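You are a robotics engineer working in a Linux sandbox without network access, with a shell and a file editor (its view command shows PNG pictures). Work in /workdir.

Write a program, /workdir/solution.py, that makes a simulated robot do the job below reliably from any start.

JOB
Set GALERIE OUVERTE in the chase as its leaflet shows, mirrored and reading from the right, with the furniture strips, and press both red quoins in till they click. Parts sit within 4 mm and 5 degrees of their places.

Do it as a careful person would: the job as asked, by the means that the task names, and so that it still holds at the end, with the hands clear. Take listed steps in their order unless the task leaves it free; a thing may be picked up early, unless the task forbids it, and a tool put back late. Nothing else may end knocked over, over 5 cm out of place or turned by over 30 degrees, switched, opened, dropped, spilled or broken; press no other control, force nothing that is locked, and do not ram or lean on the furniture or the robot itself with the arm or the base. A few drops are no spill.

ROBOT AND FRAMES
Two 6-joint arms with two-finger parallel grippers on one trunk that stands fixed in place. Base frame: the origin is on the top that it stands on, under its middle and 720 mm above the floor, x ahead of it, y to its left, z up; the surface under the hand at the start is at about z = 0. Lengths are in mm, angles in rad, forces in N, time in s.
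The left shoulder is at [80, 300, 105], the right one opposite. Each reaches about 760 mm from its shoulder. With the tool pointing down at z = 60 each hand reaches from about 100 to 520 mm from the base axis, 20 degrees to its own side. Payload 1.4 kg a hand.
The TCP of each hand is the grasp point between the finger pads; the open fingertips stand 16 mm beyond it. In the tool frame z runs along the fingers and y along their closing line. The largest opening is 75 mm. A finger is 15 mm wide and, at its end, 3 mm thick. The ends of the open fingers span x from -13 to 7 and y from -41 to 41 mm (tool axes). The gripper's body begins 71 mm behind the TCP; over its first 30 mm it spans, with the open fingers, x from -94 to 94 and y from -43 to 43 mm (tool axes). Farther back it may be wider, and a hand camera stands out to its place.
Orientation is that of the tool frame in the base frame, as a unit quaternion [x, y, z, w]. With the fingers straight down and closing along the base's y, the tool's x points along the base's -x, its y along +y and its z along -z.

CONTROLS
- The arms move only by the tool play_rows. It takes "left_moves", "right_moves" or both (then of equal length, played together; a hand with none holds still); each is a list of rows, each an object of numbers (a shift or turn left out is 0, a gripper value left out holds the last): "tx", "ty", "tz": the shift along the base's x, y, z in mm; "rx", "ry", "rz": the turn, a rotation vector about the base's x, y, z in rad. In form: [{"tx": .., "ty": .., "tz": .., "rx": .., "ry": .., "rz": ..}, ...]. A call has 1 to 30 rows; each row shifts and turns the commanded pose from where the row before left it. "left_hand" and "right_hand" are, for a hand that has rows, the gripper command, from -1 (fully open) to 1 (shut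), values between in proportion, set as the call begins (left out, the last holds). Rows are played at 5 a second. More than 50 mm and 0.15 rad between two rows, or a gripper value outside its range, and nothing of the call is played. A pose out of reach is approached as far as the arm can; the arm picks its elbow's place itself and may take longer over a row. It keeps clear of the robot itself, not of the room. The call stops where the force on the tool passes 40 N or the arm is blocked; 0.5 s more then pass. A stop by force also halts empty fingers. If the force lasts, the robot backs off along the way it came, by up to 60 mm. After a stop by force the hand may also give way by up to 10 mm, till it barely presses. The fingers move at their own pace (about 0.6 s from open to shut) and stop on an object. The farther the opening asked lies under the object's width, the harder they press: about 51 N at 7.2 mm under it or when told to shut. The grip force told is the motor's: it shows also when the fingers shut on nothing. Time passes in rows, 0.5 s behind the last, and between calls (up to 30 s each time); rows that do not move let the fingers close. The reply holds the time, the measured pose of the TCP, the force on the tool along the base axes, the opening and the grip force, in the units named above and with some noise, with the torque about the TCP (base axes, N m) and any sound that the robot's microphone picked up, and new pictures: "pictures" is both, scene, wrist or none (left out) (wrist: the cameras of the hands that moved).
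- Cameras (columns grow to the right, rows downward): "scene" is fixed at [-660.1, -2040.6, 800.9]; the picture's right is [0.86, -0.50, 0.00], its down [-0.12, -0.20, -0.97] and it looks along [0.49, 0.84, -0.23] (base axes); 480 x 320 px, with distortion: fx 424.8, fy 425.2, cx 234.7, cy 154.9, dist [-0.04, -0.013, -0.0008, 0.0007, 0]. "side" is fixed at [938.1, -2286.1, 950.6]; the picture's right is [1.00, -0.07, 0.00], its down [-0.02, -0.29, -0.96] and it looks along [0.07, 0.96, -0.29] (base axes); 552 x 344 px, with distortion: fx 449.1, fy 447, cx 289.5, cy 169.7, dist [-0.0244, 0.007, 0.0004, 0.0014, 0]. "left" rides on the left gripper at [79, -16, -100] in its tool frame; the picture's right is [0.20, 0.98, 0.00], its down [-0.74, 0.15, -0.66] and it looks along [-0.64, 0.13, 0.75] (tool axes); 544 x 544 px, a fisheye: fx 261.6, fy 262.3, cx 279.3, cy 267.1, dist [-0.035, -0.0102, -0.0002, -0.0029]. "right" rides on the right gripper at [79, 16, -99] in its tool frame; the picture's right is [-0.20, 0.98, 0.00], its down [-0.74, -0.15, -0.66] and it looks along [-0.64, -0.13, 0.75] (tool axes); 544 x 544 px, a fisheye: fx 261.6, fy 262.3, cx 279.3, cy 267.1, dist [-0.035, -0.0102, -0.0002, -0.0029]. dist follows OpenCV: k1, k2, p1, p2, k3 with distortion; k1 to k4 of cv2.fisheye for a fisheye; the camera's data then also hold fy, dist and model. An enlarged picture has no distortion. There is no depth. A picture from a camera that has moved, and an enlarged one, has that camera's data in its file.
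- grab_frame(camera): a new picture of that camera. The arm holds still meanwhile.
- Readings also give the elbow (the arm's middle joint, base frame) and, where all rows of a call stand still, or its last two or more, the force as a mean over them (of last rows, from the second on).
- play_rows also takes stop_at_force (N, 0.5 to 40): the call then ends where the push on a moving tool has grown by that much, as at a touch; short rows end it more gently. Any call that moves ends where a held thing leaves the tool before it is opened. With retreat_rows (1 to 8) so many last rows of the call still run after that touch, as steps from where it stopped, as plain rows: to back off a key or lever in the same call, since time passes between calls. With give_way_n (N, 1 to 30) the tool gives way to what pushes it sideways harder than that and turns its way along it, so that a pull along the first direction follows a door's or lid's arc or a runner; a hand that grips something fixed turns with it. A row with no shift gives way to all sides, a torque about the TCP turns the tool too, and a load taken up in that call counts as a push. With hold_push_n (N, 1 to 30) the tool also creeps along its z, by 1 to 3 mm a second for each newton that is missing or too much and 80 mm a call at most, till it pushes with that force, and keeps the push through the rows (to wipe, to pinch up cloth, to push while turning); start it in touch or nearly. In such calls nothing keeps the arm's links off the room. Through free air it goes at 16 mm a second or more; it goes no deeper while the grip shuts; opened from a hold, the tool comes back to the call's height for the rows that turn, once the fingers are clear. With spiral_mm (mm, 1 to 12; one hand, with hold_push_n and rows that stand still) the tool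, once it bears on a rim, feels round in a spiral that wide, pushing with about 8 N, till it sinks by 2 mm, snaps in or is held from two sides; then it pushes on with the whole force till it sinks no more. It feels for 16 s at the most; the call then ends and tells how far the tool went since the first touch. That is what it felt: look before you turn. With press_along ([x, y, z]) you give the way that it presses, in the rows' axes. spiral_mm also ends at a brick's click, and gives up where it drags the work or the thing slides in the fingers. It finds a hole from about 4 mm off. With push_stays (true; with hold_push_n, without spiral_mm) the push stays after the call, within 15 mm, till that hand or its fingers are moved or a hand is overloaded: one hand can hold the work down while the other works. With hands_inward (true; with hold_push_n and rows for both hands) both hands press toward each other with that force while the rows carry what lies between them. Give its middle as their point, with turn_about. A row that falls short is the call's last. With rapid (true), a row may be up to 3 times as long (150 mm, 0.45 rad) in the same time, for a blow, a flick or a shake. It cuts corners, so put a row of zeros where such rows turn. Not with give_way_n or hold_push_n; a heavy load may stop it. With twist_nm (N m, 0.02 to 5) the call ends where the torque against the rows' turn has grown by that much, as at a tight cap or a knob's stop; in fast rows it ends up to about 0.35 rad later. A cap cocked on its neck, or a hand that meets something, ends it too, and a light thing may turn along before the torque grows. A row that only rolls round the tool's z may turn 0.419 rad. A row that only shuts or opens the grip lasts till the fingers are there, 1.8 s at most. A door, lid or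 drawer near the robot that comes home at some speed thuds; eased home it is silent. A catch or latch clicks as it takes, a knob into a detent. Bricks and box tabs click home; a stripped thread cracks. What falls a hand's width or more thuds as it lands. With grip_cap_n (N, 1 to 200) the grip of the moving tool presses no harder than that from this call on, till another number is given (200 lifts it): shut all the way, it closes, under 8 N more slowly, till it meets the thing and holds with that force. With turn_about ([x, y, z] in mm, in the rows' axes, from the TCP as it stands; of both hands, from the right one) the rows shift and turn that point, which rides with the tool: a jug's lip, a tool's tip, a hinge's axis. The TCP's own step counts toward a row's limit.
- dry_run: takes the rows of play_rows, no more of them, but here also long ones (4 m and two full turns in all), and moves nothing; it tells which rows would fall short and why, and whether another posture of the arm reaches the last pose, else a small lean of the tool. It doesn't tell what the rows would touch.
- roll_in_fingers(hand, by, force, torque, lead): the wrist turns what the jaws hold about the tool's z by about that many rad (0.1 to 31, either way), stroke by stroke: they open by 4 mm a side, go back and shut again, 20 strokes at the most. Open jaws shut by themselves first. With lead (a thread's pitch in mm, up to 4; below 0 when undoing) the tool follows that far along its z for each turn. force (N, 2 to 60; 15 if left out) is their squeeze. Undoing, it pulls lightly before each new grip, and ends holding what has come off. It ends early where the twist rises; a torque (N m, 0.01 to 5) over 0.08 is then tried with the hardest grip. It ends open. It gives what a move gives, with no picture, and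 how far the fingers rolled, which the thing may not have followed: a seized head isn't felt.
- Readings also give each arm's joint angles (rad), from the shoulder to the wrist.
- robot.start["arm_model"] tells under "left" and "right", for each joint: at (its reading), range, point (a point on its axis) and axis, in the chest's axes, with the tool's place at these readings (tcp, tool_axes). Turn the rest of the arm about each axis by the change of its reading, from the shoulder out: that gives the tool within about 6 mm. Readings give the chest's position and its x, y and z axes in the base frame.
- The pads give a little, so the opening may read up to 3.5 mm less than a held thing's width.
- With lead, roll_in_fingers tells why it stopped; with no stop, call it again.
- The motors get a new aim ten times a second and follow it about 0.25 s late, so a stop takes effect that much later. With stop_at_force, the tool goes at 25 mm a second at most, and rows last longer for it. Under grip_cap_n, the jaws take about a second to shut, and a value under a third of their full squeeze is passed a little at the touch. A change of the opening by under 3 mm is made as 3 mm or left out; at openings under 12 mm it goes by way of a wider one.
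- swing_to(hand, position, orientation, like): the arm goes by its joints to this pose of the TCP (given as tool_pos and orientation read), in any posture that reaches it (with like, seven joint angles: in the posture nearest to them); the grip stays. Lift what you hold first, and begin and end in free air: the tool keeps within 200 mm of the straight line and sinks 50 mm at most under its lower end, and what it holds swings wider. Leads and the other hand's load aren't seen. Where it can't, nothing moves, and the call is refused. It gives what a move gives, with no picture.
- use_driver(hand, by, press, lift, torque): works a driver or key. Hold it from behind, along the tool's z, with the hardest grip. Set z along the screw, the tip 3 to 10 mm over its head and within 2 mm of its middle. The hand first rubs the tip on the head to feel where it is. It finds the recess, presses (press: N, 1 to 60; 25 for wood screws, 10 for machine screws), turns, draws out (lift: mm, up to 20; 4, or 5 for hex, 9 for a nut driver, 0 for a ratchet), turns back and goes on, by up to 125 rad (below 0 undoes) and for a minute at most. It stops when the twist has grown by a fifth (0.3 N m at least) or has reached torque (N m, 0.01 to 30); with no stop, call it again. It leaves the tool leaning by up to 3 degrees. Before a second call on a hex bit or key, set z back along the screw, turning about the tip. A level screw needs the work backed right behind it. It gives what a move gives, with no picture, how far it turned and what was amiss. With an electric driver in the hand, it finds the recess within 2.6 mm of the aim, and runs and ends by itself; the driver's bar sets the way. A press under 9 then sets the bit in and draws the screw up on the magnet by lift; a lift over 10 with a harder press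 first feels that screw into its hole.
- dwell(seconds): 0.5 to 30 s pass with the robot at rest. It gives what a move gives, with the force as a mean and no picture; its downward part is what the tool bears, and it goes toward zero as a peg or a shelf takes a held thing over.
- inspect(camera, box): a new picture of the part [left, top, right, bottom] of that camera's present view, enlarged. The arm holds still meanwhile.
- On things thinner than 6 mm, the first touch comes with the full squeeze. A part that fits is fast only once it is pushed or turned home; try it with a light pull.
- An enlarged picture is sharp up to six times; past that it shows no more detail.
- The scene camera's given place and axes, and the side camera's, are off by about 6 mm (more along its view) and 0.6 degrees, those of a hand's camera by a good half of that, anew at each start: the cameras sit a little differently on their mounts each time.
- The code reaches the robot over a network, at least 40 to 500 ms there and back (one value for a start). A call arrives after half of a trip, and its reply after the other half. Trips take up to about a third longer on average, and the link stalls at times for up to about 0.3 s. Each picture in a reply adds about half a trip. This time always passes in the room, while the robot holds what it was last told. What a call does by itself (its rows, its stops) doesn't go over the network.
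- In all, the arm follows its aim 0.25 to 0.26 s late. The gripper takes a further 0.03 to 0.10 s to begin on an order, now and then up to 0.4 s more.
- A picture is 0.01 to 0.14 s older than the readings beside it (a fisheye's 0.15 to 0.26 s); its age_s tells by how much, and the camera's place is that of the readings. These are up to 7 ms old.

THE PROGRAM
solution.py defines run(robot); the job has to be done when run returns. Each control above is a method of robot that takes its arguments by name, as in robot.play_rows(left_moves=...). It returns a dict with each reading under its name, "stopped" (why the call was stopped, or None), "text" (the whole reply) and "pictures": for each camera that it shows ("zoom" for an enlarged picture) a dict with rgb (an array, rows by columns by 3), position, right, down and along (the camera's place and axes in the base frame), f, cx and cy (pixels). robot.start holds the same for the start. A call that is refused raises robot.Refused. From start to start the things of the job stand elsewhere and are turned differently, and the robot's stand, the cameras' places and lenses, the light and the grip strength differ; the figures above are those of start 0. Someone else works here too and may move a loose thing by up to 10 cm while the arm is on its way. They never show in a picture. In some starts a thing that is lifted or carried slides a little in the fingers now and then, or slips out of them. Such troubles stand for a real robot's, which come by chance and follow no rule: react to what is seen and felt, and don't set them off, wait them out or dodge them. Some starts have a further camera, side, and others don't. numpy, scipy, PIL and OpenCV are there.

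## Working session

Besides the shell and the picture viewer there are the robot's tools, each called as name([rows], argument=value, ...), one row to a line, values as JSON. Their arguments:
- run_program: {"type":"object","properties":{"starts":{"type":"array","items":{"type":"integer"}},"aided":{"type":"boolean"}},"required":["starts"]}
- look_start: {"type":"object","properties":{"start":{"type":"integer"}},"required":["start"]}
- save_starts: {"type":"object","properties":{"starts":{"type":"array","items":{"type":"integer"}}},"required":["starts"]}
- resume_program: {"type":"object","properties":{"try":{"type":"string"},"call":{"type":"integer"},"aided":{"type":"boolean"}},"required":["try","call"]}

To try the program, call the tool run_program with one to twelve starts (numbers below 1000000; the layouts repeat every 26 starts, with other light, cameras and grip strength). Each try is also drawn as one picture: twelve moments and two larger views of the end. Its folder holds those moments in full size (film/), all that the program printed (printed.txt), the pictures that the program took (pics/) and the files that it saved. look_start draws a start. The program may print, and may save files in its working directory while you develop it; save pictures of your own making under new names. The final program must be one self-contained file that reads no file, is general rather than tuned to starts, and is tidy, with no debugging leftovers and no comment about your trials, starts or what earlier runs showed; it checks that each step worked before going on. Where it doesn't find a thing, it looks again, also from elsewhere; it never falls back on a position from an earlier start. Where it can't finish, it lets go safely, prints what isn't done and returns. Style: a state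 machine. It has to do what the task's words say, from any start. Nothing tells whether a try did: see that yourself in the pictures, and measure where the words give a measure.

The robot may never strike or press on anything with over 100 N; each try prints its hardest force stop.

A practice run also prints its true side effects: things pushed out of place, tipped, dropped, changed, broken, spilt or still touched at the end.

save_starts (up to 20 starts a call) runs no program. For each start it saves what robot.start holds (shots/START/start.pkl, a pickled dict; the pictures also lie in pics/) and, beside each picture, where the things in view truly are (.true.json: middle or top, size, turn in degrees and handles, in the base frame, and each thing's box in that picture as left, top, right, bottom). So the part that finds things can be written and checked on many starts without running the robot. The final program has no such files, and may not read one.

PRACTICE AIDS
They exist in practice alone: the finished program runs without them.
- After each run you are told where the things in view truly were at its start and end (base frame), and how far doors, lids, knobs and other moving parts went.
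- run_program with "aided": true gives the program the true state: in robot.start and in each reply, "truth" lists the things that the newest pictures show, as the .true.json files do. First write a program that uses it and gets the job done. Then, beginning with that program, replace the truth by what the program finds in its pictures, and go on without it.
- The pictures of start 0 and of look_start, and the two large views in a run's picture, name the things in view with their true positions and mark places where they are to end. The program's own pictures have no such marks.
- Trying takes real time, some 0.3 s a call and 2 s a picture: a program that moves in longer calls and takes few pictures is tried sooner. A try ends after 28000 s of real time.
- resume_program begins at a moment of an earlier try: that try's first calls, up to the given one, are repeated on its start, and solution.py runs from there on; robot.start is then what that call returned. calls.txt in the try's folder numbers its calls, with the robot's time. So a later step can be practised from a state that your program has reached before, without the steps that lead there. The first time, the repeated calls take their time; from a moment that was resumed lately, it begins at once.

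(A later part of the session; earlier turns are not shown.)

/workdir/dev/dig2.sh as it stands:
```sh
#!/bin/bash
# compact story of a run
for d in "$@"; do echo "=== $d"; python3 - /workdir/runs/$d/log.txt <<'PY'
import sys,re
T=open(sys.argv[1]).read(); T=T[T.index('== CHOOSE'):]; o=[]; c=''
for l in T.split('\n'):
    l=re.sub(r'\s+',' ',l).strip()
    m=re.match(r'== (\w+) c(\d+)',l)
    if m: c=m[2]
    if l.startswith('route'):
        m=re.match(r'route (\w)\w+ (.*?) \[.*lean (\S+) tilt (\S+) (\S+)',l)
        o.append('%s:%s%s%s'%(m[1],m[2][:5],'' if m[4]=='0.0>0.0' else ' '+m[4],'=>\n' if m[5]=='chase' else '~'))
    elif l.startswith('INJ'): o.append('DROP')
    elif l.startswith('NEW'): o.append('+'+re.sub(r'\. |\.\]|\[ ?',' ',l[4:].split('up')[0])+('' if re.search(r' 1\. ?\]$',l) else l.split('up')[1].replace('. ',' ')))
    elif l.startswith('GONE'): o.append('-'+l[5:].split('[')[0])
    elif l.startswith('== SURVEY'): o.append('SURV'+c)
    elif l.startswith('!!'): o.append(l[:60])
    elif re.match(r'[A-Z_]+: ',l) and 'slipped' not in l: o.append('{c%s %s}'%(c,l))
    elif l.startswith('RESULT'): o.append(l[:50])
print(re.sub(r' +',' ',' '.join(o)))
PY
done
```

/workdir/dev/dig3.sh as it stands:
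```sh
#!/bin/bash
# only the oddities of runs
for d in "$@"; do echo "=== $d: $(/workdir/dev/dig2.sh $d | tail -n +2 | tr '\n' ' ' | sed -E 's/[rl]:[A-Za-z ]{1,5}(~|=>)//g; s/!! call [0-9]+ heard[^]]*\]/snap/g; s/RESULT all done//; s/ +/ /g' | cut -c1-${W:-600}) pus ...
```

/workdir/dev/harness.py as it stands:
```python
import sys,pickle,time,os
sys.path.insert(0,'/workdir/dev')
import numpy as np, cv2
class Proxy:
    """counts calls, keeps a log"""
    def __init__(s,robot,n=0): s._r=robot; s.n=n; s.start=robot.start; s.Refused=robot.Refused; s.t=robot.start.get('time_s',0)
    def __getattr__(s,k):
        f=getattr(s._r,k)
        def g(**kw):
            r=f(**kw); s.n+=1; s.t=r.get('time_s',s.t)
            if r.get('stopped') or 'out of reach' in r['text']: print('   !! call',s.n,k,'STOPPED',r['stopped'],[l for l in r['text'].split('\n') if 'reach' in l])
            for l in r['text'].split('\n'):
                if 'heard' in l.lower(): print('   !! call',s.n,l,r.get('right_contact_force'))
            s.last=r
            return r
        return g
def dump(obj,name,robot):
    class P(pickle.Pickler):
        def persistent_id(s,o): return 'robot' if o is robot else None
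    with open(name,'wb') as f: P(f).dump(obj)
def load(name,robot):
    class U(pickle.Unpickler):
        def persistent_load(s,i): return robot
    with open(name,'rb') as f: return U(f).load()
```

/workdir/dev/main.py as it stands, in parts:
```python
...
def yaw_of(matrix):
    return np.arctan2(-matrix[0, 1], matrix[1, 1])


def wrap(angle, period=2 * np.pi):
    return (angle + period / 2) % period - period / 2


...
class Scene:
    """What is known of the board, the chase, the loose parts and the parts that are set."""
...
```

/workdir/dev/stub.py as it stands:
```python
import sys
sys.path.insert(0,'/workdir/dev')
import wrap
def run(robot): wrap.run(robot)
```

```bash
cd /workdir/dev; python3 t_plan.py 0 3 7 12 17 21 2>&1 | cut -c1-330; ls ../runs/028_start204/ | grep "ck5[89]"; cat > ../solution.py <<'EOF'
import sys
sys.path.insert(0,'/workdir/dev')
import wrap, main as M
M.Job.tried_places=[]; M.Job.doubts_forme=False; M.Scene.unexplained=[]
def run(robot): wrap.run(robot,ck='/workdir/runs/028_start204/ck589_CHOOSE.pkl')
EOF
sed -n 587,591p ../runs/028_start204/calls.txt | cut -c1-150
```

```text
0 [288.0, -114.0, 20.0] INSPECT 4.7s [l 322,56,-89] short G [l 247,81,-45] A L E R I E long  O [l 297,81,45] U [l 247,81,-45] V [l 247,81,-45] E [l 247,81,45] R T [l 297,81,45] E [l 322,56,-89] long  quoin quoin
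3 [278.0, -143.0, 20.0] INSPECT 1.0s [l 312,27,89] short G [l 312,27,0] A L E R I E long  O [l 312,27,0] U [l 237,52,-45] V [l 287,27,0] E [l 262,27,0] R T [l 287,27,0] E [l 362,27,45] long  quoin quoin
7 [273.0, -148.0, 20.0] INSPECT 4.2s [l 314,46,-135] short G [l 289,47,-45] A L E R [r 224,-375,0] I E long  O [l 289,47,-45] U [l 239,49,-45] V [l 289,47,-45] E [l 239,49,-45] R T [l 289,47,-45] E [l off 338,20,-89] long  quoin quoin
12 [276.0, -151.0, 20.0] INSPECT 4.3s [l 317,43,-135] short G [l 292,44,-45] A L E R [r 227,-378,0] I E long  O [l 292,44,-45] U [l 242,46,-45] V [l 292,44,-45] E [l 242,46,-45] R T [l 292,44,-45] E [l off 341,17,-89] long  quoin quoin
17 [294.0, -155.0, 20.0] INSPECT 4.5s [l 331,40,-135] short G [l 306,40,-45] A L E R [r 249,-383,0] I E long  O [l 306,40,-45] U [l 256,41,-45] V [l 306,40,-45] E [l 256,41,45] R T [l 306,40,-45] E [l off 331,15,-89] long  quoin quoin
21 [282.0, -156.0, 20.0] INSPECT 4.3s [l 316,14,-89] short G [l 291,39,-45] A L E R [r 241,-385,0] I E long  O [l 316,39,45] U [l 241,39,-45] V [l 291,39,-45] E [l 241,39,45] R T [l 291,39,45] E [l off 341,14,-89] long  quoin quoin
ck588_CHECK.pkl
ck589_CHOOSE.pkl
ck596_SET.pkl
587 875.6 s play_rows
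588 877.1 s play_rows
589 877.2 s grab_frame
590 882.8 s play_rows
591 882.9 s grab_frame
```

```bash
cd /workdir/dev; mkdir -p /tmp/v6 && cp main_v6.py /tmp/v6/main.py && sed 's#/workdir/dev#/tmp/v6#' dbg.py > /tmp/v6/dbg.py && cp t_plan.py /tmp/v6/ && (cd /tmp/v6; python3 t_plan.py 7 17 | cut -c1-200); grep -h "route right I" ../runs/028_*/log.txt
```

```text
7 [273.0, -148.0, 20.0] INSPECT 4.0s [l 314,46,-135] short G [l 289,47,-45] A L E R [r 224,-375,0] I E long  O [l 289,47,-45] U [l 239,49,-45] V [l 289,47,-45] E [l 239,49,-45] R T [l 289,47,-45] E [l
17 [294.0, -155.0, 20.0] INSPECT 4.3s [l 331,40,-135] short G [l 306,40,-45] A L E R [r 249,-383,0] I E long  O [l 306,40,-45] U [l 256,41,-45] V [l 306,40,-45] E [l 256,41,45] R T [l 306,40,-45] E [l
   route right I [ 221. -409.] toolyaw 87 open 64 lean -0.00 tilt 0.0>0.0 chase 0.0s
   route right I [ 236. -409.] toolyaw 90 open 64 lean -0.00 tilt 0.0>0.0 chase 0.0s
   route right I [ 213. -429.] toolyaw 87 open 64 lean -0.00 tilt 0.0>0.0 chase 0.0s
   route right I [ 221. -409.] toolyaw 87 open 64 lean -0.00 tilt 0.0>0.0 chase 0.0s
   route right I [ 222. -443.] toolyaw -92 open 64 lean -0.00 tilt 0.0>0.0 ('aside', array([ 242., -384.]), 0) 0.1s
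   route right I [ 242. -383.] toolyaw 90 open 64 lean -0.00 tilt 0.0>0.0 chase 0.0s
   route right I [ 191. -437.] toolyaw -95 open 64 lean -0.00 tilt 0.0>0.0 ('aside', array([ 215., -378.]), 0) 0.1s
   route right I [ 215. -378.] toolyaw 90 open 64 lean -0.00 tilt 0.0>0.0 chase 0.0s
   route right I [ 218. -428.] toolyaw 88 open 64 lean -0.00 tilt 0.0>0.0 chase 0.0s
   route right I [ 202. -406.] toolyaw 86 open 64 lean -0.00 tilt 0.0>0.0 chase 0.0s
   route right I [ 191. -437.] toolyaw -95 open 64 lean 0.00 tilt 0.0>0.0 ('aside', array([ 215., -378.]), 0) 0.1s
   route right I [ 214. -378.] toolyaw 90 open 64 lean -0.00 tilt 0.0>0.0 chase 0.0s
   route right I [ 218. -428.] toolyaw 88 open 64 lean -0.00 tilt 0.0>0.0 chase 0.0s
   route right I [ 203. -406.] toolyaw 86 open 64 lean -0.00 tilt 0.0>0.0 chase 0.0s
   route right I [ 204. -406.] toolyaw 85 open 64 lean -0.00 tilt 0.0>0.0 chase 0.0s
```

resume_program(try="028_start204", call=589)

```text
start 204: the program ran to its end; ended at 988 s after 73 calls; force stops 0; side effects: none; picture: runs/030_start204/film.png
truly, at the start (base frame, mm): iron chase middle [273.0, -146.0, 20.0], turned -91.0 degrees; letter g block middle [207.0, -374.0, 24.0], turned -94.0 degrees; letter a block middle [302.0, 219.0, 24.0], turned -91.0 degrees; letter l block middle [287.0, -376.0, 24.0], turned -88.0 degrees; letter e block middle [367.0, -378.0, 24.0], turned -92.0 degrees; letter r block middle [222.0, 221.0, 24.0], turned -89.0 degrees; letter i block middle [206.0, -434.0, 24.0], turned -93.0 degrees; letter e block middle [384.0, 282.0, 24.0], turned -90.0 degrees; long furniture strip middle [413.0, 61.0, 20.0], turned -91.0 degrees; letter o block middle [289.0, -316.0, 24.0], turned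 -93.0 degrees; letter u block middle [382.0, 217.0, 24.0], turned -90.0 degrees; letter v block middle [224.0, 286.0, 24.0], turned -94.0 degrees; letter e block middle [304.0, 284.0, 24.0], turned -91.0 degrees; letter r block middle [369.0, -318.0, 24.0], turned -88.0 degrees; letter t block middle [209.0, -314.0, 24.0], turned -92.0 degrees; letter e block middle [286.0, -436.0, 24.0], turned -89.0 degrees
truly, at the end (base frame, mm): iron chase middle [276.0, -149.0, 20.0], turned -92.0 degrees; letter g block middle [322.0, -219.0, 27.0], turned -92.0 degrees; letter a block middle [323.0, -187.0, 27.0], turned -92.0 degrees; letter l block middle [324.0, -158.0, 27.0], turned -92.0 degrees; letter e block middle [324.0, -133.0, 27.0], turned -92.0 degrees; letter r block middle [266.0, -110.0, 27.0], turned -92.0 degrees; letter i block middle [326.0, -82.0, 27.0], turned -92.0 degrees; letter e block middle [267.0, -60.0, 27.0], turned -92.0 degrees; long furniture strip middle [235.0, -139.0, 23.0], turned -92.0 degrees; letter o block middle [263.0, -219.0, 27.0], turned -92.0 degrees; letter u block middle [263.0, -192.0, 27.0], turned -92.0 degrees; letter v block middle [264.0, -164.0, 27.0], turned -92.0 degrees; letter e block middle [265.0, -137.0, 27.0], turned -92.0 degrees; letter r block middle [325.0, -106.0, 27.0], turned -92.0 degrees; letter t block middle [266.0, -84.0, 27.0], turned -92.0 degrees; letter e block middle [326.0, -61.0, 27.0], turned -92.0 degrees
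all done t 988
```

```bash
cd /workdir; grep -E "^==|^[A-Z_]+: |INSPECT|off slot" runs/030_start204/log.txt | cut -c1-70 | tr '\n' ';' | cut -c1-1800; cp dev/stub.py solution.py; echo
```

```text
== CHOOSE c589 t877 ;== PICK c589 t877 ('quoin', 17);== SET c594 t885 ('quoin', 17);== CHECK c608 t905 ('quoin', 17);   off slot [-2.   0.   2.2  0.  -0.   0.7];== CHOOSE c609 t905 ;== PICK c609 t905 ('quoin', 18);== SET c614 t913 ('quoin', 18);== CHECK c628 t931 ('quoin', 18);   off slot [-2.1 -0.1  2.2  0.  -0.  -0.3];== CHOOSE c629 t931 ;== INSPECT c629 t931 ;   INSPECT ['long strip'] worst [11.4  1.   2.2  1.1 17.3  1.2];== CHOOSE c632 t935 ;== CHECK c632 t935 ('long strip', 16);   off slot [-0.5  0.  -0.   0.  -0.   0. ];== CHOOSE c634 t939 ;== INSPECT c634 t939 ;   INSPECT [] worst [1.3 1.  2.2 0.  0.  0.9];== PRESS c636 t944 ('quoin', 17);== INSPECT c647 t962 ('quoin', 17);   INSPECT [] worst [1.2 1.  2.2 0.  0.  0.9];== PRESS c649 t965 ('quoin', 18);== INSPECT c658 t980 ('quoin', 18);   INSPECT [] worst [1.3 1.2 0.  0.  0.  1.1];== FINISH c660 t983 ;
```

run_program(starts=[3100,3101,3102,3103,3104,3105,3106,3107,3108,3109,3110,3111])

```text
start 3100: the program ran to its end; ended at 1020 s after 648 calls; force stops 0; side effects: none; picture: runs/031_start3100/film.png
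truly, at the start (base frame, mm): iron chase middle [292.0, -149.0, 20.0], turned -89.0 degrees; letter g block middle [237.0, -381.0, 24.0], turned -92.0 degrees; letter a block middle [305.0, 216.0, 24.0], turned -89.0 degrees; letter l block middle [317.0, -379.0, 24.0], turned -86.0 degrees; letter e block middle [397.0, -377.0, 24.0], turned -90.0 degrees; letter r block middle [225.0, 214.0, 24.0], turned -87.0 degrees; letter i block middle [238.0, -441.0, 24.0], turned -91.0 degrees; letter e block middle [383.0, 283.0, 24.0], turned -88.0 degrees; long furniture strip middle [423.0, 63.0, 20.0], turned -89.0 degrees; letter o block middle [316.0, -319.0, 24.0], turned -91.0 degrees; letter u block middle [385.0, 218.0, 24.0], turned -88.0 degrees; letter v block middle [223.0, 279.0, 24.0], turned -92.0 degrees; letter e block middle [303.0, 281.0, 24.0], turned -89.0 degrees; letter r block middle [396.0, -317.0, 24.0], turned -86.0 degrees; letter t block middle [236.0, -321.0, 24.0], turned -90.0 degrees; letter e block middle [318.0, -439.0, 24.0], turned -87.0 degrees
truly, at the end (base frame, mm): iron chase middle [293.0, -150.0, 20.0], turned -89.0 degrees; letter g block middle [342.0, -218.0, 27.0], turned -89.0 degrees; letter a block middle [342.0, -186.0, 27.0], turned -89.0 degrees; letter l block middle [341.0, -157.0, 27.0], turned -89.0 degrees; letter e block middle [340.0, -132.0, 27.0], turned -89.0 degrees; letter r block middle [281.0, -112.0, 27.0], turned -89.0 degrees; letter i block middle [339.0, -82.0, 27.0], turned -89.0 degrees; letter e block middle [280.0, -62.0, 27.0], turned -89.0 degrees; long furniture strip middle [252.0, -142.0, 23.0], turned -89.0 degrees; letter o block middle [283.0, -221.0, 27.0], turned -89.0 degrees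; letter u block middle [282.0, -194.0, 27.0], turned -89.0 degrees; letter v block middle [282.0, -166.0, 27.0], turned -89.0 degrees; letter e block middle [281.0, -139.0, 27.0], turned -89.0 degrees; letter r block middle [340.0, -105.0, 27.0], turned -89.0 degrees; letter t block middle [280.0, -86.0, 27.0], turned -89.0 degrees; letter e block middle [339.0, -61.0, 27.0], turned -89.0 degrees
all done t 1020

start 3101: the program ran to its end; ended at 1046 s after 616 calls; force stops 0; side effects: none; picture: runs/031_start3101/film.png
truly, at the start (base frame, mm): iron chase middle [273.0, -148.0, 20.0], turned -92.0 degrees; letter g block middle [204.0, -375.0, 24.0], turned -95.0 degrees; letter a block middle [308.0, 216.0, 24.0], turned -92.0 degrees; letter l block middle [284.0, -379.0, 24.0], turned -89.0 degrees; letter e block middle [364.0, -382.0, 24.0], turned -93.0 degrees; letter r block middle [228.0, 219.0, 24.0], turned -90.0 degrees; letter i block middle [202.0, -435.0, 24.0], turned -94.0 degrees; letter e block middle [390.0, 278.0, 24.0], turned -91.0 degrees; long furniture strip middle [417.0, 56.0, 20.0], turned -92.0 degrees; letter o block middle [287.0, -319.0, 24.0], turned -94.0 degrees; letter u block middle [388.0, 213.0, 24.0], turned -91.0 degrees; letter v block middle [231.0, 284.0, 24.0], turned -95.0 degrees; letter e block middle [311.0, 281.0, 24.0], turned -92.0 degrees; letter r block middle [366.0, -322.0, 24.0], turned -89.0 degrees; letter t block middle [207.0, -316.0, 24.0], turned -93.0 degrees; letter e block middle [282.0, -439.0, 24.0], turned -90.0 degrees
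truly, at the end (base frame, mm): iron chase middle [274.0, -148.0, 20.0], turned -92.0 degrees; letter g block middle [319.0, -220.0, 27.0], turned -92.0 degrees; letter a block middle [320.0, -188.0, 27.0], turned -92.0 degrees; letter l block middle [321.0, -159.0, 27.0], turned -92.0 degrees; letter e block middle [322.0, -134.0, 27.0], turned -92.0 degrees; letter r block middle [264.0, -110.0, 27.0], turned -92.0 degrees; letter i block middle [324.0, -84.0, 27.0], turned -92.0 degrees; letter e block middle [266.0, -59.0, 27.0], turned -92.0 degrees; long furniture strip middle [233.0, -139.0, 23.0], turned -92.0 degrees; letter o block middle [260.0, -219.0, 27.0], turned -92.0 degrees; letter u block middle [261.0, -192.0, 27.0], turned -92.0 degrees; letter v block middle [262.0, -164.0, 27.0], turned -92.0 degrees; letter e block middle [263.0, -137.0, 27.0], turned -92.0 degrees; letter r block middle [323.0, -107.0, 27.0], turned -92.0 degrees; letter t block middle [265.0, -84.0, 27.0], turned -92.0 degrees; letter e block middle [325.0, -63.0, 27.0], turned -92.0 degrees
all done t 1046

start 3102: the program ran to its end; ended at 971 s after 629 calls; force stops 0; side effects: none; picture: runs/031_start3102/film.png
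truly, at the start (base frame, mm): iron chase middle [297.0, -139.0, 20.0], turned -88.0 degrees; letter g block middle [243.0, -371.0, 24.0], turned -91.0 degrees; letter a block middle [306.0, 227.0, 24.0], turned -88.0 degrees; letter l block middle [323.0, -368.0, 24.0], turned -85.0 degrees; letter e block middle [403.0, -366.0, 24.0], turned -89.0 degrees; letter r block middle [226.0, 224.0, 24.0], turned -86.0 degrees; letter i block middle [245.0, -430.0, 24.0], turned -90.0 degrees; letter e block middle [384.0, 294.0, 24.0], turned -87.0 degrees; long furniture strip middle [425.0, 75.0, 20.0], turned -88.0 degrees; letter o block middle [322.0, -308.0, 24.0], turned -90.0 degrees; letter u block middle [386.0, 229.0, 24.0], turned -87.0 degrees; letter v block middle [224.0, 289.0, 24.0], turned -91.0 degrees; letter e block middle [304.0, 292.0, 24.0], turned -88.0 degrees; letter r block middle [402.0, -306.0, 24.0], turned -85.0 degrees; letter t block middle [242.0, -311.0, 24.0], turned -89.0 degrees; letter e block middle [325.0, -428.0, 24.0], turned -86.0 degrees
truly, at the end (base frame, mm): iron chase middle [299.0, -138.0, 20.0], turned -88.0 degrees; letter g block middle [349.0, -206.0, 27.0], turned -88.0 degrees; letter a block middle [348.0, -174.0, 27.0], turned -88.0 degrees; letter l block middle [347.0, -145.0, 27.0], turned -88.0 degrees; letter e block middle [346.0, -120.0, 27.0], turned -88.0 degrees; letter r block middle [286.0, -101.0, 27.0], turned -88.0 degrees; letter i block middle [345.0, -70.0, 27.0], turned -88.0 degrees; letter e block middle [285.0, -50.0, 27.0], turned -88.0 degrees; long furniture strip middle [258.0, -131.0, 23.0], turned -88.0 degrees; letter o block middle [290.0, -210.0, 27.0], turned -88.0 degrees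; letter u block middle [289.0, -183.0, 27.0], turned -88.0 degrees; letter v block middle [288.0, -155.0, 27.0], turned -88.0 degrees; letter e block middle [287.0, -128.0, 27.0], turned -88.0 degrees; letter r block middle [345.0, -93.0, 27.0], turned -88.0 degrees; letter t block middle [286.0, -75.0, 27.0], turned -88.0 degrees; letter e block middle [344.0, -49.0, 27.0], turned -88.0 degrees
all done t 971

start 3103: the program ran to its end; ended at 1046 s after 668 calls; force stops 0; side effects: none; picture: runs/031_start3103/film.png
truly, at the start (base frame, mm): iron chase middle [302.0, -130.0, 20.0], turned -90.0 degrees; letter g block middle [242.0, -360.0, 24.0], turned -93.0 degrees; letter a block middle [321.0, 235.0, 24.0], turned -90.0 degrees; letter l block middle [322.0, -360.0, 24.0], turned -87.0 degrees; letter e block middle [402.0, -360.0, 24.0], turned -91.0 degrees; letter r block middle [241.0, 235.0, 24.0], turned -88.0 degrees; letter i block middle [242.0, -420.0, 24.0], turned -92.0 degrees; letter e block middle [401.0, 300.0, 24.0], turned -89.0 degrees; long furniture strip middle [436.0, 80.0, 20.0], turned -90.0 degrees; letter o block middle [322.0, -300.0, 24.0], turned -92.0 degrees; letter u block middle [401.0, 235.0, 24.0], turned -89.0 degrees; letter v block middle [241.0, 300.0, 24.0], turned -93.0 degrees; letter e block middle [321.0, 300.0, 24.0], turned -90.0 degrees; letter r block middle [402.0, -300.0, 24.0], turned -87.0 degrees; letter t block middle [242.0, -300.0, 24.0], turned -91.0 degrees; letter e block middle [322.0, -420.0, 24.0], turned -88.0 degrees
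truly, at the end (base frame, mm): iron chase middle [302.0, -130.0, 20.0], turned -90.0 degrees; letter g block middle [350.0, -200.0, 27.0], turned -90.0 degrees; letter a block middle [350.0, -168.0, 27.0], turned -90.0 degrees; letter l block middle [350.0, -138.0, 27.0], turned -90.0 degrees; letter e block middle [350.0, -114.0, 27.0], turned -90.0 degrees; letter r block middle [291.0, -93.0, 27.0], turned -90.0 degrees; letter i block middle [350.0, -63.0, 27.0], turned -90.0 degrees; letter e block middle [291.0, -43.0, 27.0], turned -90.0 degrees; long furniture strip middle [261.0, -123.0, 23.0], turned -90.0 degrees; letter o block middle [291.0, -202.0, 27.0], turned -90.0 degrees; letter u block middle [291.0, -175.0, 27.0], turned -90.0 degrees; letter v block middle [291.0, -146.0, 27.0], turned -90.0 degrees; letter e block middle [291.0, -119.0, 27.0], turned -90.0 degrees; letter r block middle [350.0, -87.0, 27.0], turned -90.0 degrees; letter t block middle [291.0, -66.0, 27.0], turned -90.0 degrees; letter e block middle [350.0, -42.0, 27.0], turned -90.0 degrees
all done t 1046

start 3104: the program ran to its end; ended at 1084 s after 653 calls; force stops 0; side effects: none; picture: runs/031_start3104/film.png
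truly, at the start (base frame, mm): iron chase middle [302.0, -146.0, 20.0], turned -90.0 degrees; letter g block middle [244.0, -377.0, 24.0], turned -93.0 degrees; letter a block middle [319.0, 219.0, 24.0], turned -90.0 degrees; letter l block middle [324.0, -376.0, 24.0], turned -87.0 degrees; letter e block middle [404.0, -375.0, 24.0], turned -91.0 degrees; letter r block middle [239.0, 218.0, 24.0], turned -88.0 degrees; letter i block middle [244.0, -437.0, 24.0], turned -92.0 degrees; letter e block middle [398.0, 285.0, 24.0], turned -89.0 degrees; long furniture strip middle [435.0, 65.0, 20.0], turned -90.0 degrees; letter o block middle [323.0, -316.0, 24.0], turned -92.0 degrees; letter u block middle [399.0, 220.0, 24.0], turned -89.0 degrees; letter v block middle [238.0, 283.0, 24.0], turned -93.0 degrees; letter e block middle [318.0, 284.0, 24.0], turned -90.0 degrees; letter r block middle [403.0, -315.0, 24.0], turned -87.0 degrees; letter t block middle [243.0, -317.0, 24.0], turned -91.0 degrees; letter e block middle [324.0, -436.0, 24.0], turned -88.0 degrees
truly, at the end (base frame, mm): iron chase middle [303.0, -146.0, 20.0], turned -90.0 degrees; letter g block middle [351.0, -216.0, 27.0], turned -90.0 degrees; letter a block middle [351.0, -184.0, 27.0], turned -90.0 degrees; letter l block middle [351.0, -154.0, 27.0], turned -90.0 degrees; letter e block middle [351.0, -130.0, 27.0], turned -90.0 degrees; letter r block middle [292.0, -109.0, 27.0], turned -90.0 degrees; letter i block middle [351.0, -79.0, 27.0], turned -90.0 degrees; letter e block middle [291.0, -59.0, 27.0], turned -90.0 degrees; long furniture strip middle [262.0, -138.0, 23.0], turned -90.0 degrees; letter o block middle [292.0, -218.0, 27.0], turned -90.0 degrees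; letter u block middle [292.0, -191.0, 27.0], turned -90.0 degrees; letter v block middle [292.0, -162.0, 27.0], turned -90.0 degrees; letter e block middle [292.0, -135.0, 27.0], turned -90.0 degrees; letter r block middle [351.0, -103.0, 27.0], turned -90.0 degrees; letter t block middle [292.0, -82.0, 27.0], turned -90.0 degrees; letter e block middle [351.0, -58.0, 27.0], turned -90.0 degrees
all done t 1084

start 3105: the program ran to its end; ended at 980 s after 630 calls; force stops 0; side effects: none; picture: runs/031_start3105/film.png
truly, at the start (base frame, mm): iron chase middle [292.0, -124.0, 20.0], turned -88.0 degrees; letter g block middle [239.0, -355.0, 24.0], turned -91.0 degrees; letter a block middle [302.0, 242.0, 24.0], turned -88.0 degrees; letter l block middle [319.0, -353.0, 24.0], turned -85.0 degrees; letter e block middle [399.0, -351.0, 24.0], turned -89.0 degrees; letter r block middle [222.0, 240.0, 24.0], turned -86.0 degrees; letter i block middle [241.0, -415.0, 24.0], turned -90.0 degrees; letter e block middle [380.0, 309.0, 24.0], turned -87.0 degrees; long furniture strip middle [421.0, 90.0, 20.0], turned -88.0 degrees; letter o block middle [317.0, -293.0, 24.0], turned -90.0 degrees; letter u block middle [382.0, 244.0, 24.0], turned -87.0 degrees; letter v block middle [220.0, 305.0, 24.0], turned -91.0 degrees; letter e block middle [300.0, 307.0, 24.0], turned -88.0 degrees; letter r block middle [397.0, -291.0, 24.0], turned -85.0 degrees; letter t block middle [237.0, -295.0, 24.0], turned -89.0 degrees; letter e block middle [321.0, -413.0, 24.0], turned -86.0 degrees
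truly, at the end (base frame, mm): iron chase middle [293.0, -124.0, 20.0], turned -89.0 degrees; letter g block middle [343.0, -192.0, 27.0], turned -89.0 degrees; letter a block middle [342.0, -160.0, 27.0], turned -89.0 degrees; letter l block middle [341.0, -131.0, 27.0], turned -89.0 degrees; letter e block middle [341.0, -106.0, 27.0], turned -89.0 degrees; letter r block middle [281.0, -86.0, 27.0], turned -89.0 degrees; letter i block middle [340.0, -56.0, 27.0], turned -89.0 degrees; letter e block middle [280.0, -36.0, 27.0], turned -89.0 degrees; long furniture strip middle [252.0, -117.0, 23.0], turned -89.0 degrees; letter o block middle [284.0, -195.0, 27.0], turned -89.0 degrees; letter u block middle [283.0, -168.0, 27.0], turned -89.0 degrees; letter v block middle [283.0, -140.0, 27.0], turned -89.0 degrees; letter e block middle [282.0, -113.0, 27.0], turned -89.0 degrees; letter r block middle [340.0, -79.0, 27.0], turned -89.0 degrees; letter t block middle [281.0, -59.0, 27.0], turned -89.0 degrees; letter e block middle [339.0, -35.0, 27.0], turned -89.0 degrees
all done t 980

start 3106: the program ran to its end; ended at 1201 s after 660 calls; force stops 0; side effects: none; picture: runs/031_start3106/film.png
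truly, at the start (base frame, mm): iron chase middle [276.0, -151.0, 20.0], turned -92.0 degrees; letter g block middle [208.0, -379.0, 24.0], turned -95.0 degrees; letter a block middle [308.0, 213.0, 24.0], turned -92.0 degrees; letter l block middle [288.0, -382.0, 24.0], turned -89.0 degrees; letter e block middle [368.0, -384.0, 24.0], turned -93.0 degrees; letter r block middle [228.0, 216.0, 24.0], turned -90.0 degrees; letter i block middle [206.0, -439.0, 24.0], turned -94.0 degrees; letter e block middle [390.0, 275.0, 24.0], turned -91.0 degrees; long furniture strip middle [417.0, 54.0, 20.0], turned -92.0 degrees; letter o block middle [290.0, -322.0, 24.0], turned -94.0 degrees; letter u block middle [387.0, 210.0, 24.0], turned -91.0 degrees; letter v block middle [230.0, 281.0, 24.0], turned -95.0 degrees; letter e block middle [310.0, 278.0, 24.0], turned -92.0 degrees; letter r block middle [370.0, -324.0, 24.0], turned -89.0 degrees; letter t block middle [210.0, -319.0, 24.0], turned -93.0 degrees; letter e block middle [286.0, -442.0, 24.0], turned -90.0 degrees
truly, at the end (base frame, mm): iron chase middle [283.0, -154.0, 20.0], turned -93.0 degrees; letter g block middle [326.0, -226.0, 27.0], turned -93.0 degrees; letter a block middle [328.0, -194.0, 27.0], turned -93.0 degrees; letter l block middle [330.0, -165.0, 27.0], turned -93.0 degrees; letter e block middle [331.0, -140.0, 27.0], turned -93.0 degrees; letter r block middle [273.0, -115.0, 27.0], turned -93.0 degrees; letter i block middle [334.0, -90.0, 27.0], turned -93.0 degrees; letter e block middle [276.0, -66.0, 27.0], turned -93.0 degrees; long furniture strip middle [242.0, -143.0, 23.0], turned -93.0 degrees; letter o block middle [267.0, -224.0, 27.0], turned -93.0 degrees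; letter u block middle [268.0, -197.0, 27.0], turned -93.0 degrees; letter v block middle [270.0, -169.0, 27.0], turned -93.0 degrees; letter e block middle [272.0, -142.0, 27.0], turned -93.0 degrees; letter r block middle [333.0, -113.0, 27.0], turned -93.0 degrees; letter t block middle [275.0, -89.0, 27.0], turned -93.0 degrees; letter e block middle [335.0, -69.0, 27.0], turned -93.0 degrees
all done t 1201

start 3107: the program ran to its end; ended at 968 s after 653 calls; force stops 0; side effects: none; picture: runs/031_start3107/film.png
truly, at the start (base frame, mm): iron chase middle [297.0, -119.0, 20.0], turned -88.0 degrees; letter g block middle [243.0, -351.0, 24.0], turned -91.0 degrees; letter a block middle [306.0, 246.0, 24.0], turned -88.0 degrees; letter l block middle [323.0, -349.0, 24.0], turned -85.0 degrees; letter e block middle [403.0, -346.0, 24.0], turned -89.0 degrees; letter r block middle [226.0, 244.0, 24.0], turned -86.0 degrees; letter i block middle [245.0, -411.0, 24.0], turned -90.0 degrees; letter e block middle [384.0, 313.0, 24.0], turned -87.0 degrees; long furniture strip middle [425.0, 94.0, 20.0], turned -88.0 degrees; letter o block middle [321.0, -289.0, 24.0], turned -90.0 degrees; letter u block middle [386.0, 248.0, 24.0], turned -87.0 degrees; letter v block middle [224.0, 309.0, 24.0], turned -91.0 degrees; letter e block middle [304.0, 311.0, 24.0], turned -88.0 degrees; letter r block middle [401.0, -287.0, 24.0], turned -85.0 degrees; letter t block middle [241.0, -291.0, 24.0], turned -89.0 degrees; letter e block middle [325.0, -409.0, 24.0], turned -86.0 degrees
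truly, at the end (base frame, mm): iron chase middle [297.0, -120.0, 20.0], turned -88.0 degrees; letter g block middle [347.0, -188.0, 27.0], turned -88.0 degrees; letter a block middle [346.0, -156.0, 27.0], turned -88.0 degrees; letter l block middle [345.0, -127.0, 27.0], turned -88.0 degrees; letter e block middle [345.0, -102.0, 27.0], turned -88.0 degrees; letter r block middle [285.0, -82.0, 27.0], turned -88.0 degrees; letter i block middle [343.0, -52.0, 27.0], turned -88.0 degrees; letter e block middle [283.0, -32.0, 27.0], turned -88.0 degrees; long furniture strip middle [256.0, -112.0, 23.0], turned -88.0 degrees; letter o block middle [288.0, -191.0, 27.0], turned -88.0 degrees; letter u block middle [287.0, -164.0, 27.0], turned -88.0 degrees; letter v block middle [286.0, -136.0, 27.0], turned -88.0 degrees; letter e block middle [286.0, -109.0, 27.0], turned -88.0 degrees; letter r block middle [344.0, -75.0, 27.0], turned -88.0 degrees; letter t block middle [284.0, -56.0, 27.0], turned -88.0 degrees; letter e block middle [342.0, -31.0, 27.0], turned -88.0 degrees
all done t 968

start 3108: the program ran to its end; ended at 1180 s after 625 calls; force stops 0; side effects: none; picture: runs/031_start3108/film.png
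truly, at the start (base frame, mm): iron chase middle [291.0, -143.0, 20.0], turned -90.0 degrees; letter g block middle [232.0, -373.0, 24.0], turned -93.0 degrees; letter a block middle [309.0, 222.0, 24.0], turned -90.0 degrees; letter l block middle [312.0, -373.0, 24.0], turned -87.0 degrees; letter e block middle [392.0, -372.0, 24.0], turned -91.0 degrees; letter r block middle [229.0, 222.0, 24.0], turned -88.0 degrees; letter i block middle [232.0, -433.0, 24.0], turned -92.0 degrees; letter e block middle [389.0, 288.0, 24.0], turned -89.0 degrees; long furniture strip middle [425.0, 68.0, 20.0], turned -90.0 degrees; letter o block middle [311.0, -313.0, 24.0], turned -92.0 degrees; letter u block middle [389.0, 223.0, 24.0], turned -89.0 degrees; letter v block middle [229.0, 287.0, 24.0], turned -93.0 degrees; letter e block middle [309.0, 287.0, 24.0], turned -90.0 degrees; letter r block middle [391.0, -312.0, 24.0], turned -87.0 degrees; letter t block middle [231.0, -313.0, 24.0], turned -91.0 degrees; letter e block middle [312.0, -433.0, 24.0], turned -88.0 degrees
truly, at the end (base frame, mm): iron chase middle [293.0, -142.0, 20.0], turned -91.0 degrees; letter g block middle [340.0, -212.0, 27.0], turned -91.0 degrees; letter a block middle [341.0, -180.0, 27.0], turned -91.0 degrees; letter l block middle [341.0, -151.0, 27.0], turned -91.0 degrees; letter e block middle [341.0, -126.0, 27.0], turned -91.0 degrees; letter r block middle [282.0, -104.0, 27.0], turned -91.0 degrees; letter i block middle [342.0, -76.0, 27.0], turned -91.0 degrees; letter e block middle [283.0, -54.0, 27.0], turned -91.0 degrees; long furniture strip middle [252.0, -133.0, 23.0], turned -91.0 degrees; letter o block middle [281.0, -213.0, 27.0], turned -91.0 degrees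; letter u block middle [281.0, -186.0, 27.0], turned -91.0 degrees; letter v block middle [282.0, -158.0, 27.0], turned -91.0 degrees; letter e block middle [282.0, -130.0, 27.0], turned -91.0 degrees; letter r block middle [342.0, -99.0, 27.0], turned -91.0 degrees; letter t block middle [282.0, -77.0, 27.0], turned -91.0 degrees; letter e block middle [342.0, -55.0, 27.0], turned -91.0 degrees
all done t 1180

start 3109: the program ran to its end; ended at 1130 s after 623 calls; force stops 0; side effects: none; picture: runs/031_start3109/film.png
truly, at the start (base frame, mm): iron chase middle [293.0, -127.0, 20.0], turned -91.0 degrees; letter g block middle [230.0, -356.0, 24.0], turned -94.0 degrees; letter a block middle [317.0, 238.0, 24.0], turned -91.0 degrees; letter l block middle [310.0, -357.0, 24.0], turned -88.0 degrees; letter e block middle [390.0, -358.0, 24.0], turned -92.0 degrees; letter r block middle [237.0, 239.0, 24.0], turned -89.0 degrees; letter i block middle [229.0, -416.0, 24.0], turned -93.0 degrees; letter e block middle [398.0, 302.0, 24.0], turned -90.0 degrees; long furniture strip middle [430.0, 82.0, 20.0], turned -91.0 degrees; letter o block middle [311.0, -297.0, 24.0], turned -93.0 degrees; letter u block middle [397.0, 237.0, 24.0], turned -90.0 degrees; letter v block middle [238.0, 304.0, 24.0], turned -94.0 degrees; letter e block middle [318.0, 303.0, 24.0], turned -91.0 degrees; letter r block middle [391.0, -298.0, 24.0], turned -88.0 degrees; letter t block middle [231.0, -296.0, 24.0], turned -92.0 degrees; letter e block middle [309.0, -417.0, 24.0], turned -89.0 degrees
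truly, at the end (base frame, mm): iron chase middle [293.0, -127.0, 20.0], turned -91.0 degrees; letter g block middle [340.0, -197.0, 27.0], turned -91.0 degrees; letter a block middle [341.0, -165.0, 27.0], turned -91.0 degrees; letter l block middle [341.0, -136.0, 27.0], turned -91.0 degrees; letter e block middle [342.0, -111.0, 27.0], turned -91.0 degrees; letter r block middle [283.0, -89.0, 27.0], turned -91.0 degrees; letter i block middle [342.0, -61.0, 27.0], turned -91.0 degrees; letter e block middle [283.0, -39.0, 27.0], turned -91.0 degrees; long furniture strip middle [253.0, -119.0, 23.0], turned -91.0 degrees; letter o block middle [281.0, -198.0, 27.0], turned -91.0 degrees; letter u block middle [282.0, -171.0, 27.0], turned -91.0 degrees; letter v block middle [282.0, -143.0, 27.0], turned -91.0 degrees; letter e block middle [282.0, -116.0, 27.0], turned -91.0 degrees; letter r block middle [342.0, -84.0, 27.0], turned -91.0 degrees; letter t block middle [283.0, -63.0, 27.0], turned -91.0 degrees; letter e block middle [342.0, -39.0, 27.0], turned -91.0 degrees
all done t 1130

start 3110: the program ran to its end; ended at 1003 s after 649 calls; force stops 0; side effects: none; picture: runs/031_start3110/film.png
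truly, at the start (base frame, mm): iron chase middle [288.0, -153.0, 20.0], turned -89.0 degrees; letter g block middle [234.0, -384.0, 24.0], turned -92.0 degrees; letter a block middle [300.0, 213.0, 24.0], turned -89.0 degrees; letter l block middle [314.0, -382.0, 24.0], turned -86.0 degrees; letter e block middle [394.0, -380.0, 24.0], turned -90.0 degrees; letter r block middle [220.0, 211.0, 24.0], turned -87.0 degrees; letter i block middle [235.0, -444.0, 24.0], turned -91.0 degrees; letter e block middle [378.0, 280.0, 24.0], turned -88.0 degrees; long furniture strip middle [419.0, 60.0, 20.0], turned -89.0 degrees; letter o block middle [312.0, -322.0, 24.0], turned -91.0 degrees; letter u block middle [380.0, 215.0, 24.0], turned -88.0 degrees; letter v block middle [219.0, 276.0, 24.0], turned -92.0 degrees; letter e block middle [299.0, 278.0, 24.0], turned -89.0 degrees; letter r block middle [392.0, -320.0, 24.0], turned -86.0 degrees; letter t block middle [232.0, -324.0, 24.0], turned -90.0 degrees; letter e block middle [315.0, -442.0, 24.0], turned -87.0 degrees
truly, at the end (base frame, mm): iron chase middle [290.0, -154.0, 20.0], turned -88.0 degrees; letter g block middle [340.0, -222.0, 27.0], turned -88.0 degrees; letter a block middle [339.0, -190.0, 27.0], turned -88.0 degrees; letter l block middle [339.0, -161.0, 27.0], turned -88.0 degrees; letter e block middle [338.0, -136.0, 27.0], turned -88.0 degrees; letter r block middle [278.0, -116.0, 27.0], turned -88.0 degrees; letter i block middle [336.0, -86.0, 27.0], turned -88.0 degrees; letter e block middle [277.0, -66.0, 27.0], turned -88.0 degrees; long furniture strip middle [249.0, -147.0, 23.0], turned -88.0 degrees; letter o block middle [281.0, -225.0, 27.0], turned -88.0 degrees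; letter u block middle [280.0, -198.0, 27.0], turned -88.0 degrees; letter v block middle [280.0, -170.0, 27.0], turned -88.0 degrees; letter e block middle [279.0, -143.0, 27.0], turned -88.0 degrees; letter r block middle [337.0, -109.0, 27.0], turned -88.0 degrees; letter t block middle [277.0, -90.0, 27.0], turned -88.0 degrees; letter e block middle [336.0, -65.0, 27.0], turned -88.0 degrees
all done t 1003

start 3111: the program ran to its end; ended at 1036 s after 663 calls; force stops 0; side effects: none; picture: runs/031_start3111/film.png
truly, at the start (base frame, mm): iron chase middle [294.0, -155.0, 20.0], turned -91.0 degrees; letter g block middle [232.0, -384.0, 24.0], turned -94.0 degrees; letter a block middle [318.0, 210.0, 24.0], turned -91.0 degrees; letter l block middle [312.0, -385.0, 24.0], turned -88.0 degrees; letter e block middle [392.0, -386.0, 24.0], turned -92.0 degrees; letter r block middle [238.0, 211.0, 24.0], turned -89.0 degrees; letter i block middle [231.0, -444.0, 24.0], turned -93.0 degrees; letter e block middle [399.0, 274.0, 24.0], turned -90.0 degrees; long furniture strip middle [432.0, 54.0, 20.0], turned -91.0 degrees; letter o block middle [312.0, -325.0, 24.0], turned -93.0 degrees; letter u block middle [398.0, 209.0, 24.0], turned -90.0 degrees; letter v block middle [239.0, 276.0, 24.0], turned -94.0 degrees; letter e block middle [319.0, 275.0, 24.0], turned -91.0 degrees; letter r block middle [392.0, -326.0, 24.0], turned -88.0 degrees; letter t block middle [232.0, -324.0, 24.0], turned -92.0 degrees; letter e block middle [311.0, -445.0, 24.0], turned -89.0 degrees
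truly, at the end (base frame, mm): iron chase middle [295.0, -155.0, 20.0], turned -91.0 degrees; letter g block middle [342.0, -225.0, 27.0], turned -91.0 degrees; letter a block middle [343.0, -193.0, 27.0], turned -91.0 degrees; letter l block middle [343.0, -164.0, 27.0], turned -91.0 degrees; letter e block middle [343.0, -139.0, 27.0], turned -91.0 degrees; letter r block middle [284.0, -117.0, 27.0], turned -91.0 degrees; letter i block middle [344.0, -89.0, 27.0], turned -91.0 degrees; letter e block middle [285.0, -66.0, 27.0], turned -91.0 degrees; long furniture strip middle [254.0, -146.0, 23.0], turned -91.0 degrees; letter o block middle [283.0, -226.0, 27.0], turned -91.0 degrees; letter u block middle [283.0, -199.0, 27.0], turned -91.0 degrees; letter v block middle [284.0, -171.0, 27.0], turned -91.0 degrees; letter e block middle [284.0, -144.0, 27.0], turned -91.0 degrees; letter r block middle [344.0, -112.0, 27.0], turned -91.0 degrees; letter t block middle [285.0, -91.0, 27.0], turned -91.0 degrees; letter e block middle [344.0, -68.0, 27.0], turned -91.0 degrees
all done t 1036
```

```bash
cd /workdir; cp dev/main.py dev/main_v7.py; W=500 dev/dig3.sh $(cd runs; ls -d 031_*)
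```

```text
=== 031_start3100:  SURV35 +quoin 468 -315 21 1 {c127 PICK: the fingers don't get down beside the L} +L 267 -397 23 4 snap snap t 1020  pushes 17
=== 031_start3101: SURV22 +quoin 435 -328 21 -3 +short strip 473 170 20 -3 snap snap t 1046  pushes 17
=== 031_start3102: SURV22 +quoin 473 -305 21 1 +short strip 475 195 20 1 snap snap t 971  pushes 17
=== 031_start3103: SURV22 +quoin 477 -303 21 -0 +short strip 489 196 20 0 {c123 SET: the A has slid in the fingers} {c581 CHECK: the long strip doesn't show clearly} snap snap t 1046  pushes 17
=== 031_start3104: SURV22 +quoin 474 -315 21 -0 +short strip 486 184 20 -0 -E SURV309 +E 474 293 24 5 {c443 SET: the R has slid in the fingers} snap snap t 1084  pushes 17
=== 031_start3105: SURV21 +quoin 468 -292 21 1 +short strip 471 208 20 1 r:long 0.2>0.0=> snap snap t 980  pushes 17
=== 031_start3106: SURV22 +quoin 445 -324 21 -2 +short strip 473 175 20 -2 {c497 SET: the E has slid in the fingers} snap snap t 1201  pushes 17
=== 031_start3107: SURV21 +quoin 474 -290 21 1 +short strip 474 209 20 1 snap snap t 968  pushes 19
=== 031_start3108: SURV22 +quoin 467 -311 21 -0 +short strip 477 189 20 0 snap snap t 1180  pushes 17
=== 031_start3109: SURV21 +quoin 463 -302 21 -1 +short strip 485 197 20 -1 snap snap t 1130  pushes 17
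=== 031_start3110: SURV22 +quoin 467 -318 21 2 +short strip 465 181 20 2 snap snap t 1003  pushes 19
=== 031_start3111:  SURV32 +R 389 -328 24 2 SURV73 +quoin 460 -328 21 -2 snap snap t 1036  pushes 17
```

View /workdir/runs/031_start3106/film.png

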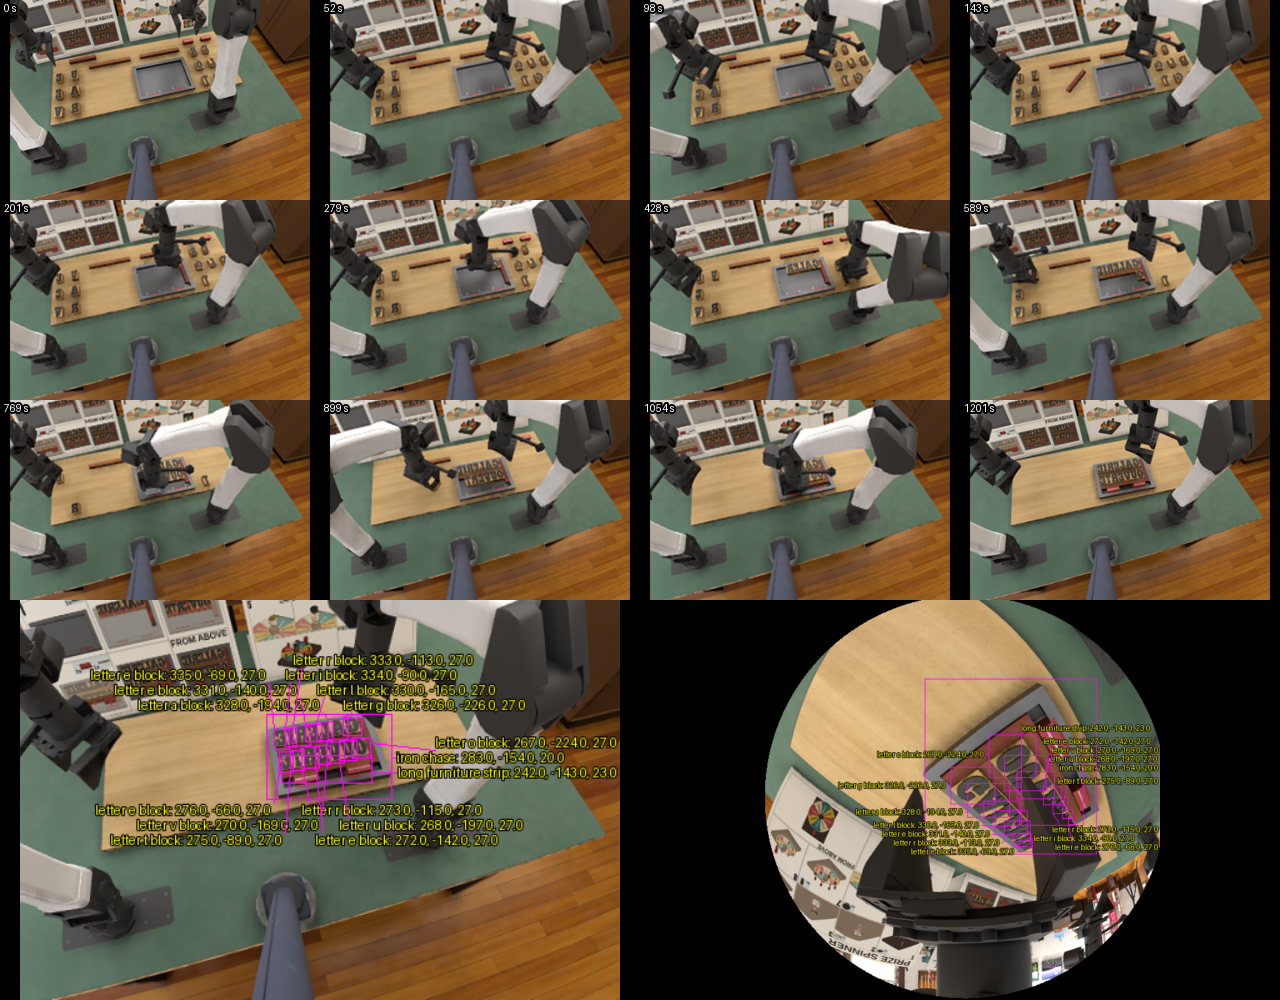

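```bash
cd /workdir/dev; python3 - <<'EOF'
from dbg import *
import glob,re
for run in ('031_start3106',):
    T=open(f'../runs/{run}/log.txt').read()
    st=[(int(m[2]),m[1],m[3]) for m in re.finditer(r'== (\w+) c(\d+) t\d+ ?(.*)',T)]
    last=None
    for f in sorted(glob.glob(f'../runs/{run}/l*.pkl')):
        d=pickle.load(open(f,'rb')); ch=[p for k,p,_ in d['things'] if k=='chase']
        if not ch: continue
        p=np.r_[ch[0][:2,3],np.degrees(yaw_of(ch[0]))]
        if last is None or np.abs(p-last).max()>0.8:
            print(d['call'],p.round(1),[s for s in st if s[0]<d['call']][-2:]); last=p
EOF
cd ../runs; grep -B12 -A3 "don't get down beside the L" 031_start3100/log.txt | cut -c1-170; grep -B4 "has slid in" 031_start310[346]/log.txt | grep held | cut -c1-150
```

```text
9 [ 279.  -148.    -1.9] [(0, 'FIND_BOARD', ''), (4, 'SURVEY', '')]
22 [ 277.9 -148.9   -1.9] [(0, 'FIND_BOARD', ''), (4, 'SURVEY', '')]
327 [ 278.8 -148.8   -1.3] [(323, 'CHOOSE', ''), (323, 'PICK', "('U', 10)")]
376 [ 278.7 -149.8   -1.7] [(366, 'SET', "('V', 11)"), (375, 'CHECK', "('V', 11)")]
441 [ 279.1 -148.7   -1.8] [(431, 'PICK', "('R', 13)"), (438, 'SET', "('R', 13)")]
463 [ 278.8 -149.7   -1.6] [(455, 'PICK', "('T', 14)"), (460, 'SET', "('T', 14)")]
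509 [ 278.9 -148.8   -1.6] [(506, 'CHOOSE', ''), (506, 'INSPECT', "('E', 15)")]
570 [ 278.9 -150.    -1.8] [(555, 'SET', "('long strip', 16)"), (569, 'CHECK', "('long strip', 16)")]
619 [ 279.7 -149.3   -1.7] [(601, 'PICK', "('quoin', 18)"), (610, 'SET', "('quoin', 18)")]
632 [ 280.5 -150.1   -1.9] [(627, 'INSPECT', ''), (630, 'PRESS', "('quoin', 17)")]
    creep  c125(1) r err [ 1.4  0.9  0.5  0.2  0.  -0.2] aim-rd [-1.4 -0.9 -0.5] F [ 1.3  0.3 -0.2] w 0.0
== CHECK c126 t229 ('A', 2)
  look c127 n 1224 0.94 innov [ 0.2 -0.8  0.  -0.1 -0.1 -0.2] 0.4s low: []
     unsure A [98.04  0.87  0.79] [ 0.1  0.   0.  -0.   0.   0.2]
   off slot [ 0.4  1.7  0.  -0.  -0.   0. ]
== CHOOSE c127 t229 
   route right L [ 319. -378.] toolyaw 94 open 64 lean -0.00 tilt 0.0>0.0 chase 0.0s
== PICK c127 t229 ('L', 3)
    travel c128(1) r err [-2.   0.6  1.  -0.1 -0.  -0.5] aim-rd [ 1.8 -0.5 -0.9] F [0.2 0.7 0. ] w 64.0
  look c129 n 1041 0.97 innov [ 0.2  0.7  0.2 -0.1  0.   0.1] 0.3s low: []
     unsure L [92.96  0.97  0.94] [-0.3  0.3 -0.  -0.  -0.  -0.3]
    creep  c135(6) r err [-0.5 -0.3 16.9 -0.2  0.1 -0.2] aim-rd [  3.    0.2 -23.8] F [-1.6  3.9 16.4] w 64.0
PICK: the fingers don't get down beside the L
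== RECOVER c135 t240 ('L', 3)
    travel c137(1) r err [ 0.   0.7 -0.1 -0.1  0.1  0.5] aim-rd [-0.  -0.6  0.1] F [ 1.7  0.  -1.3] w 74.8
  look c138 n 1300 0.96 innov [0.4 0.4 0.  0.1 0.1 0.1] 5.5s low: []
031_start3103/log.txt-     held A [96.34  0.98  0.98] [-0.2 -0.2  6.6  0.1 -3.1 -0.1]
031_start3104/log.txt-     held R [75.56  0.72  0.58] [ 0.4  0.  -2.6  0.  -0.5  0.1]
031_start3106/log.txt-     held E [85.25  0.72  0.68] [ 2.7  0.1 -3.1  0.3  3.6  0.1]
```

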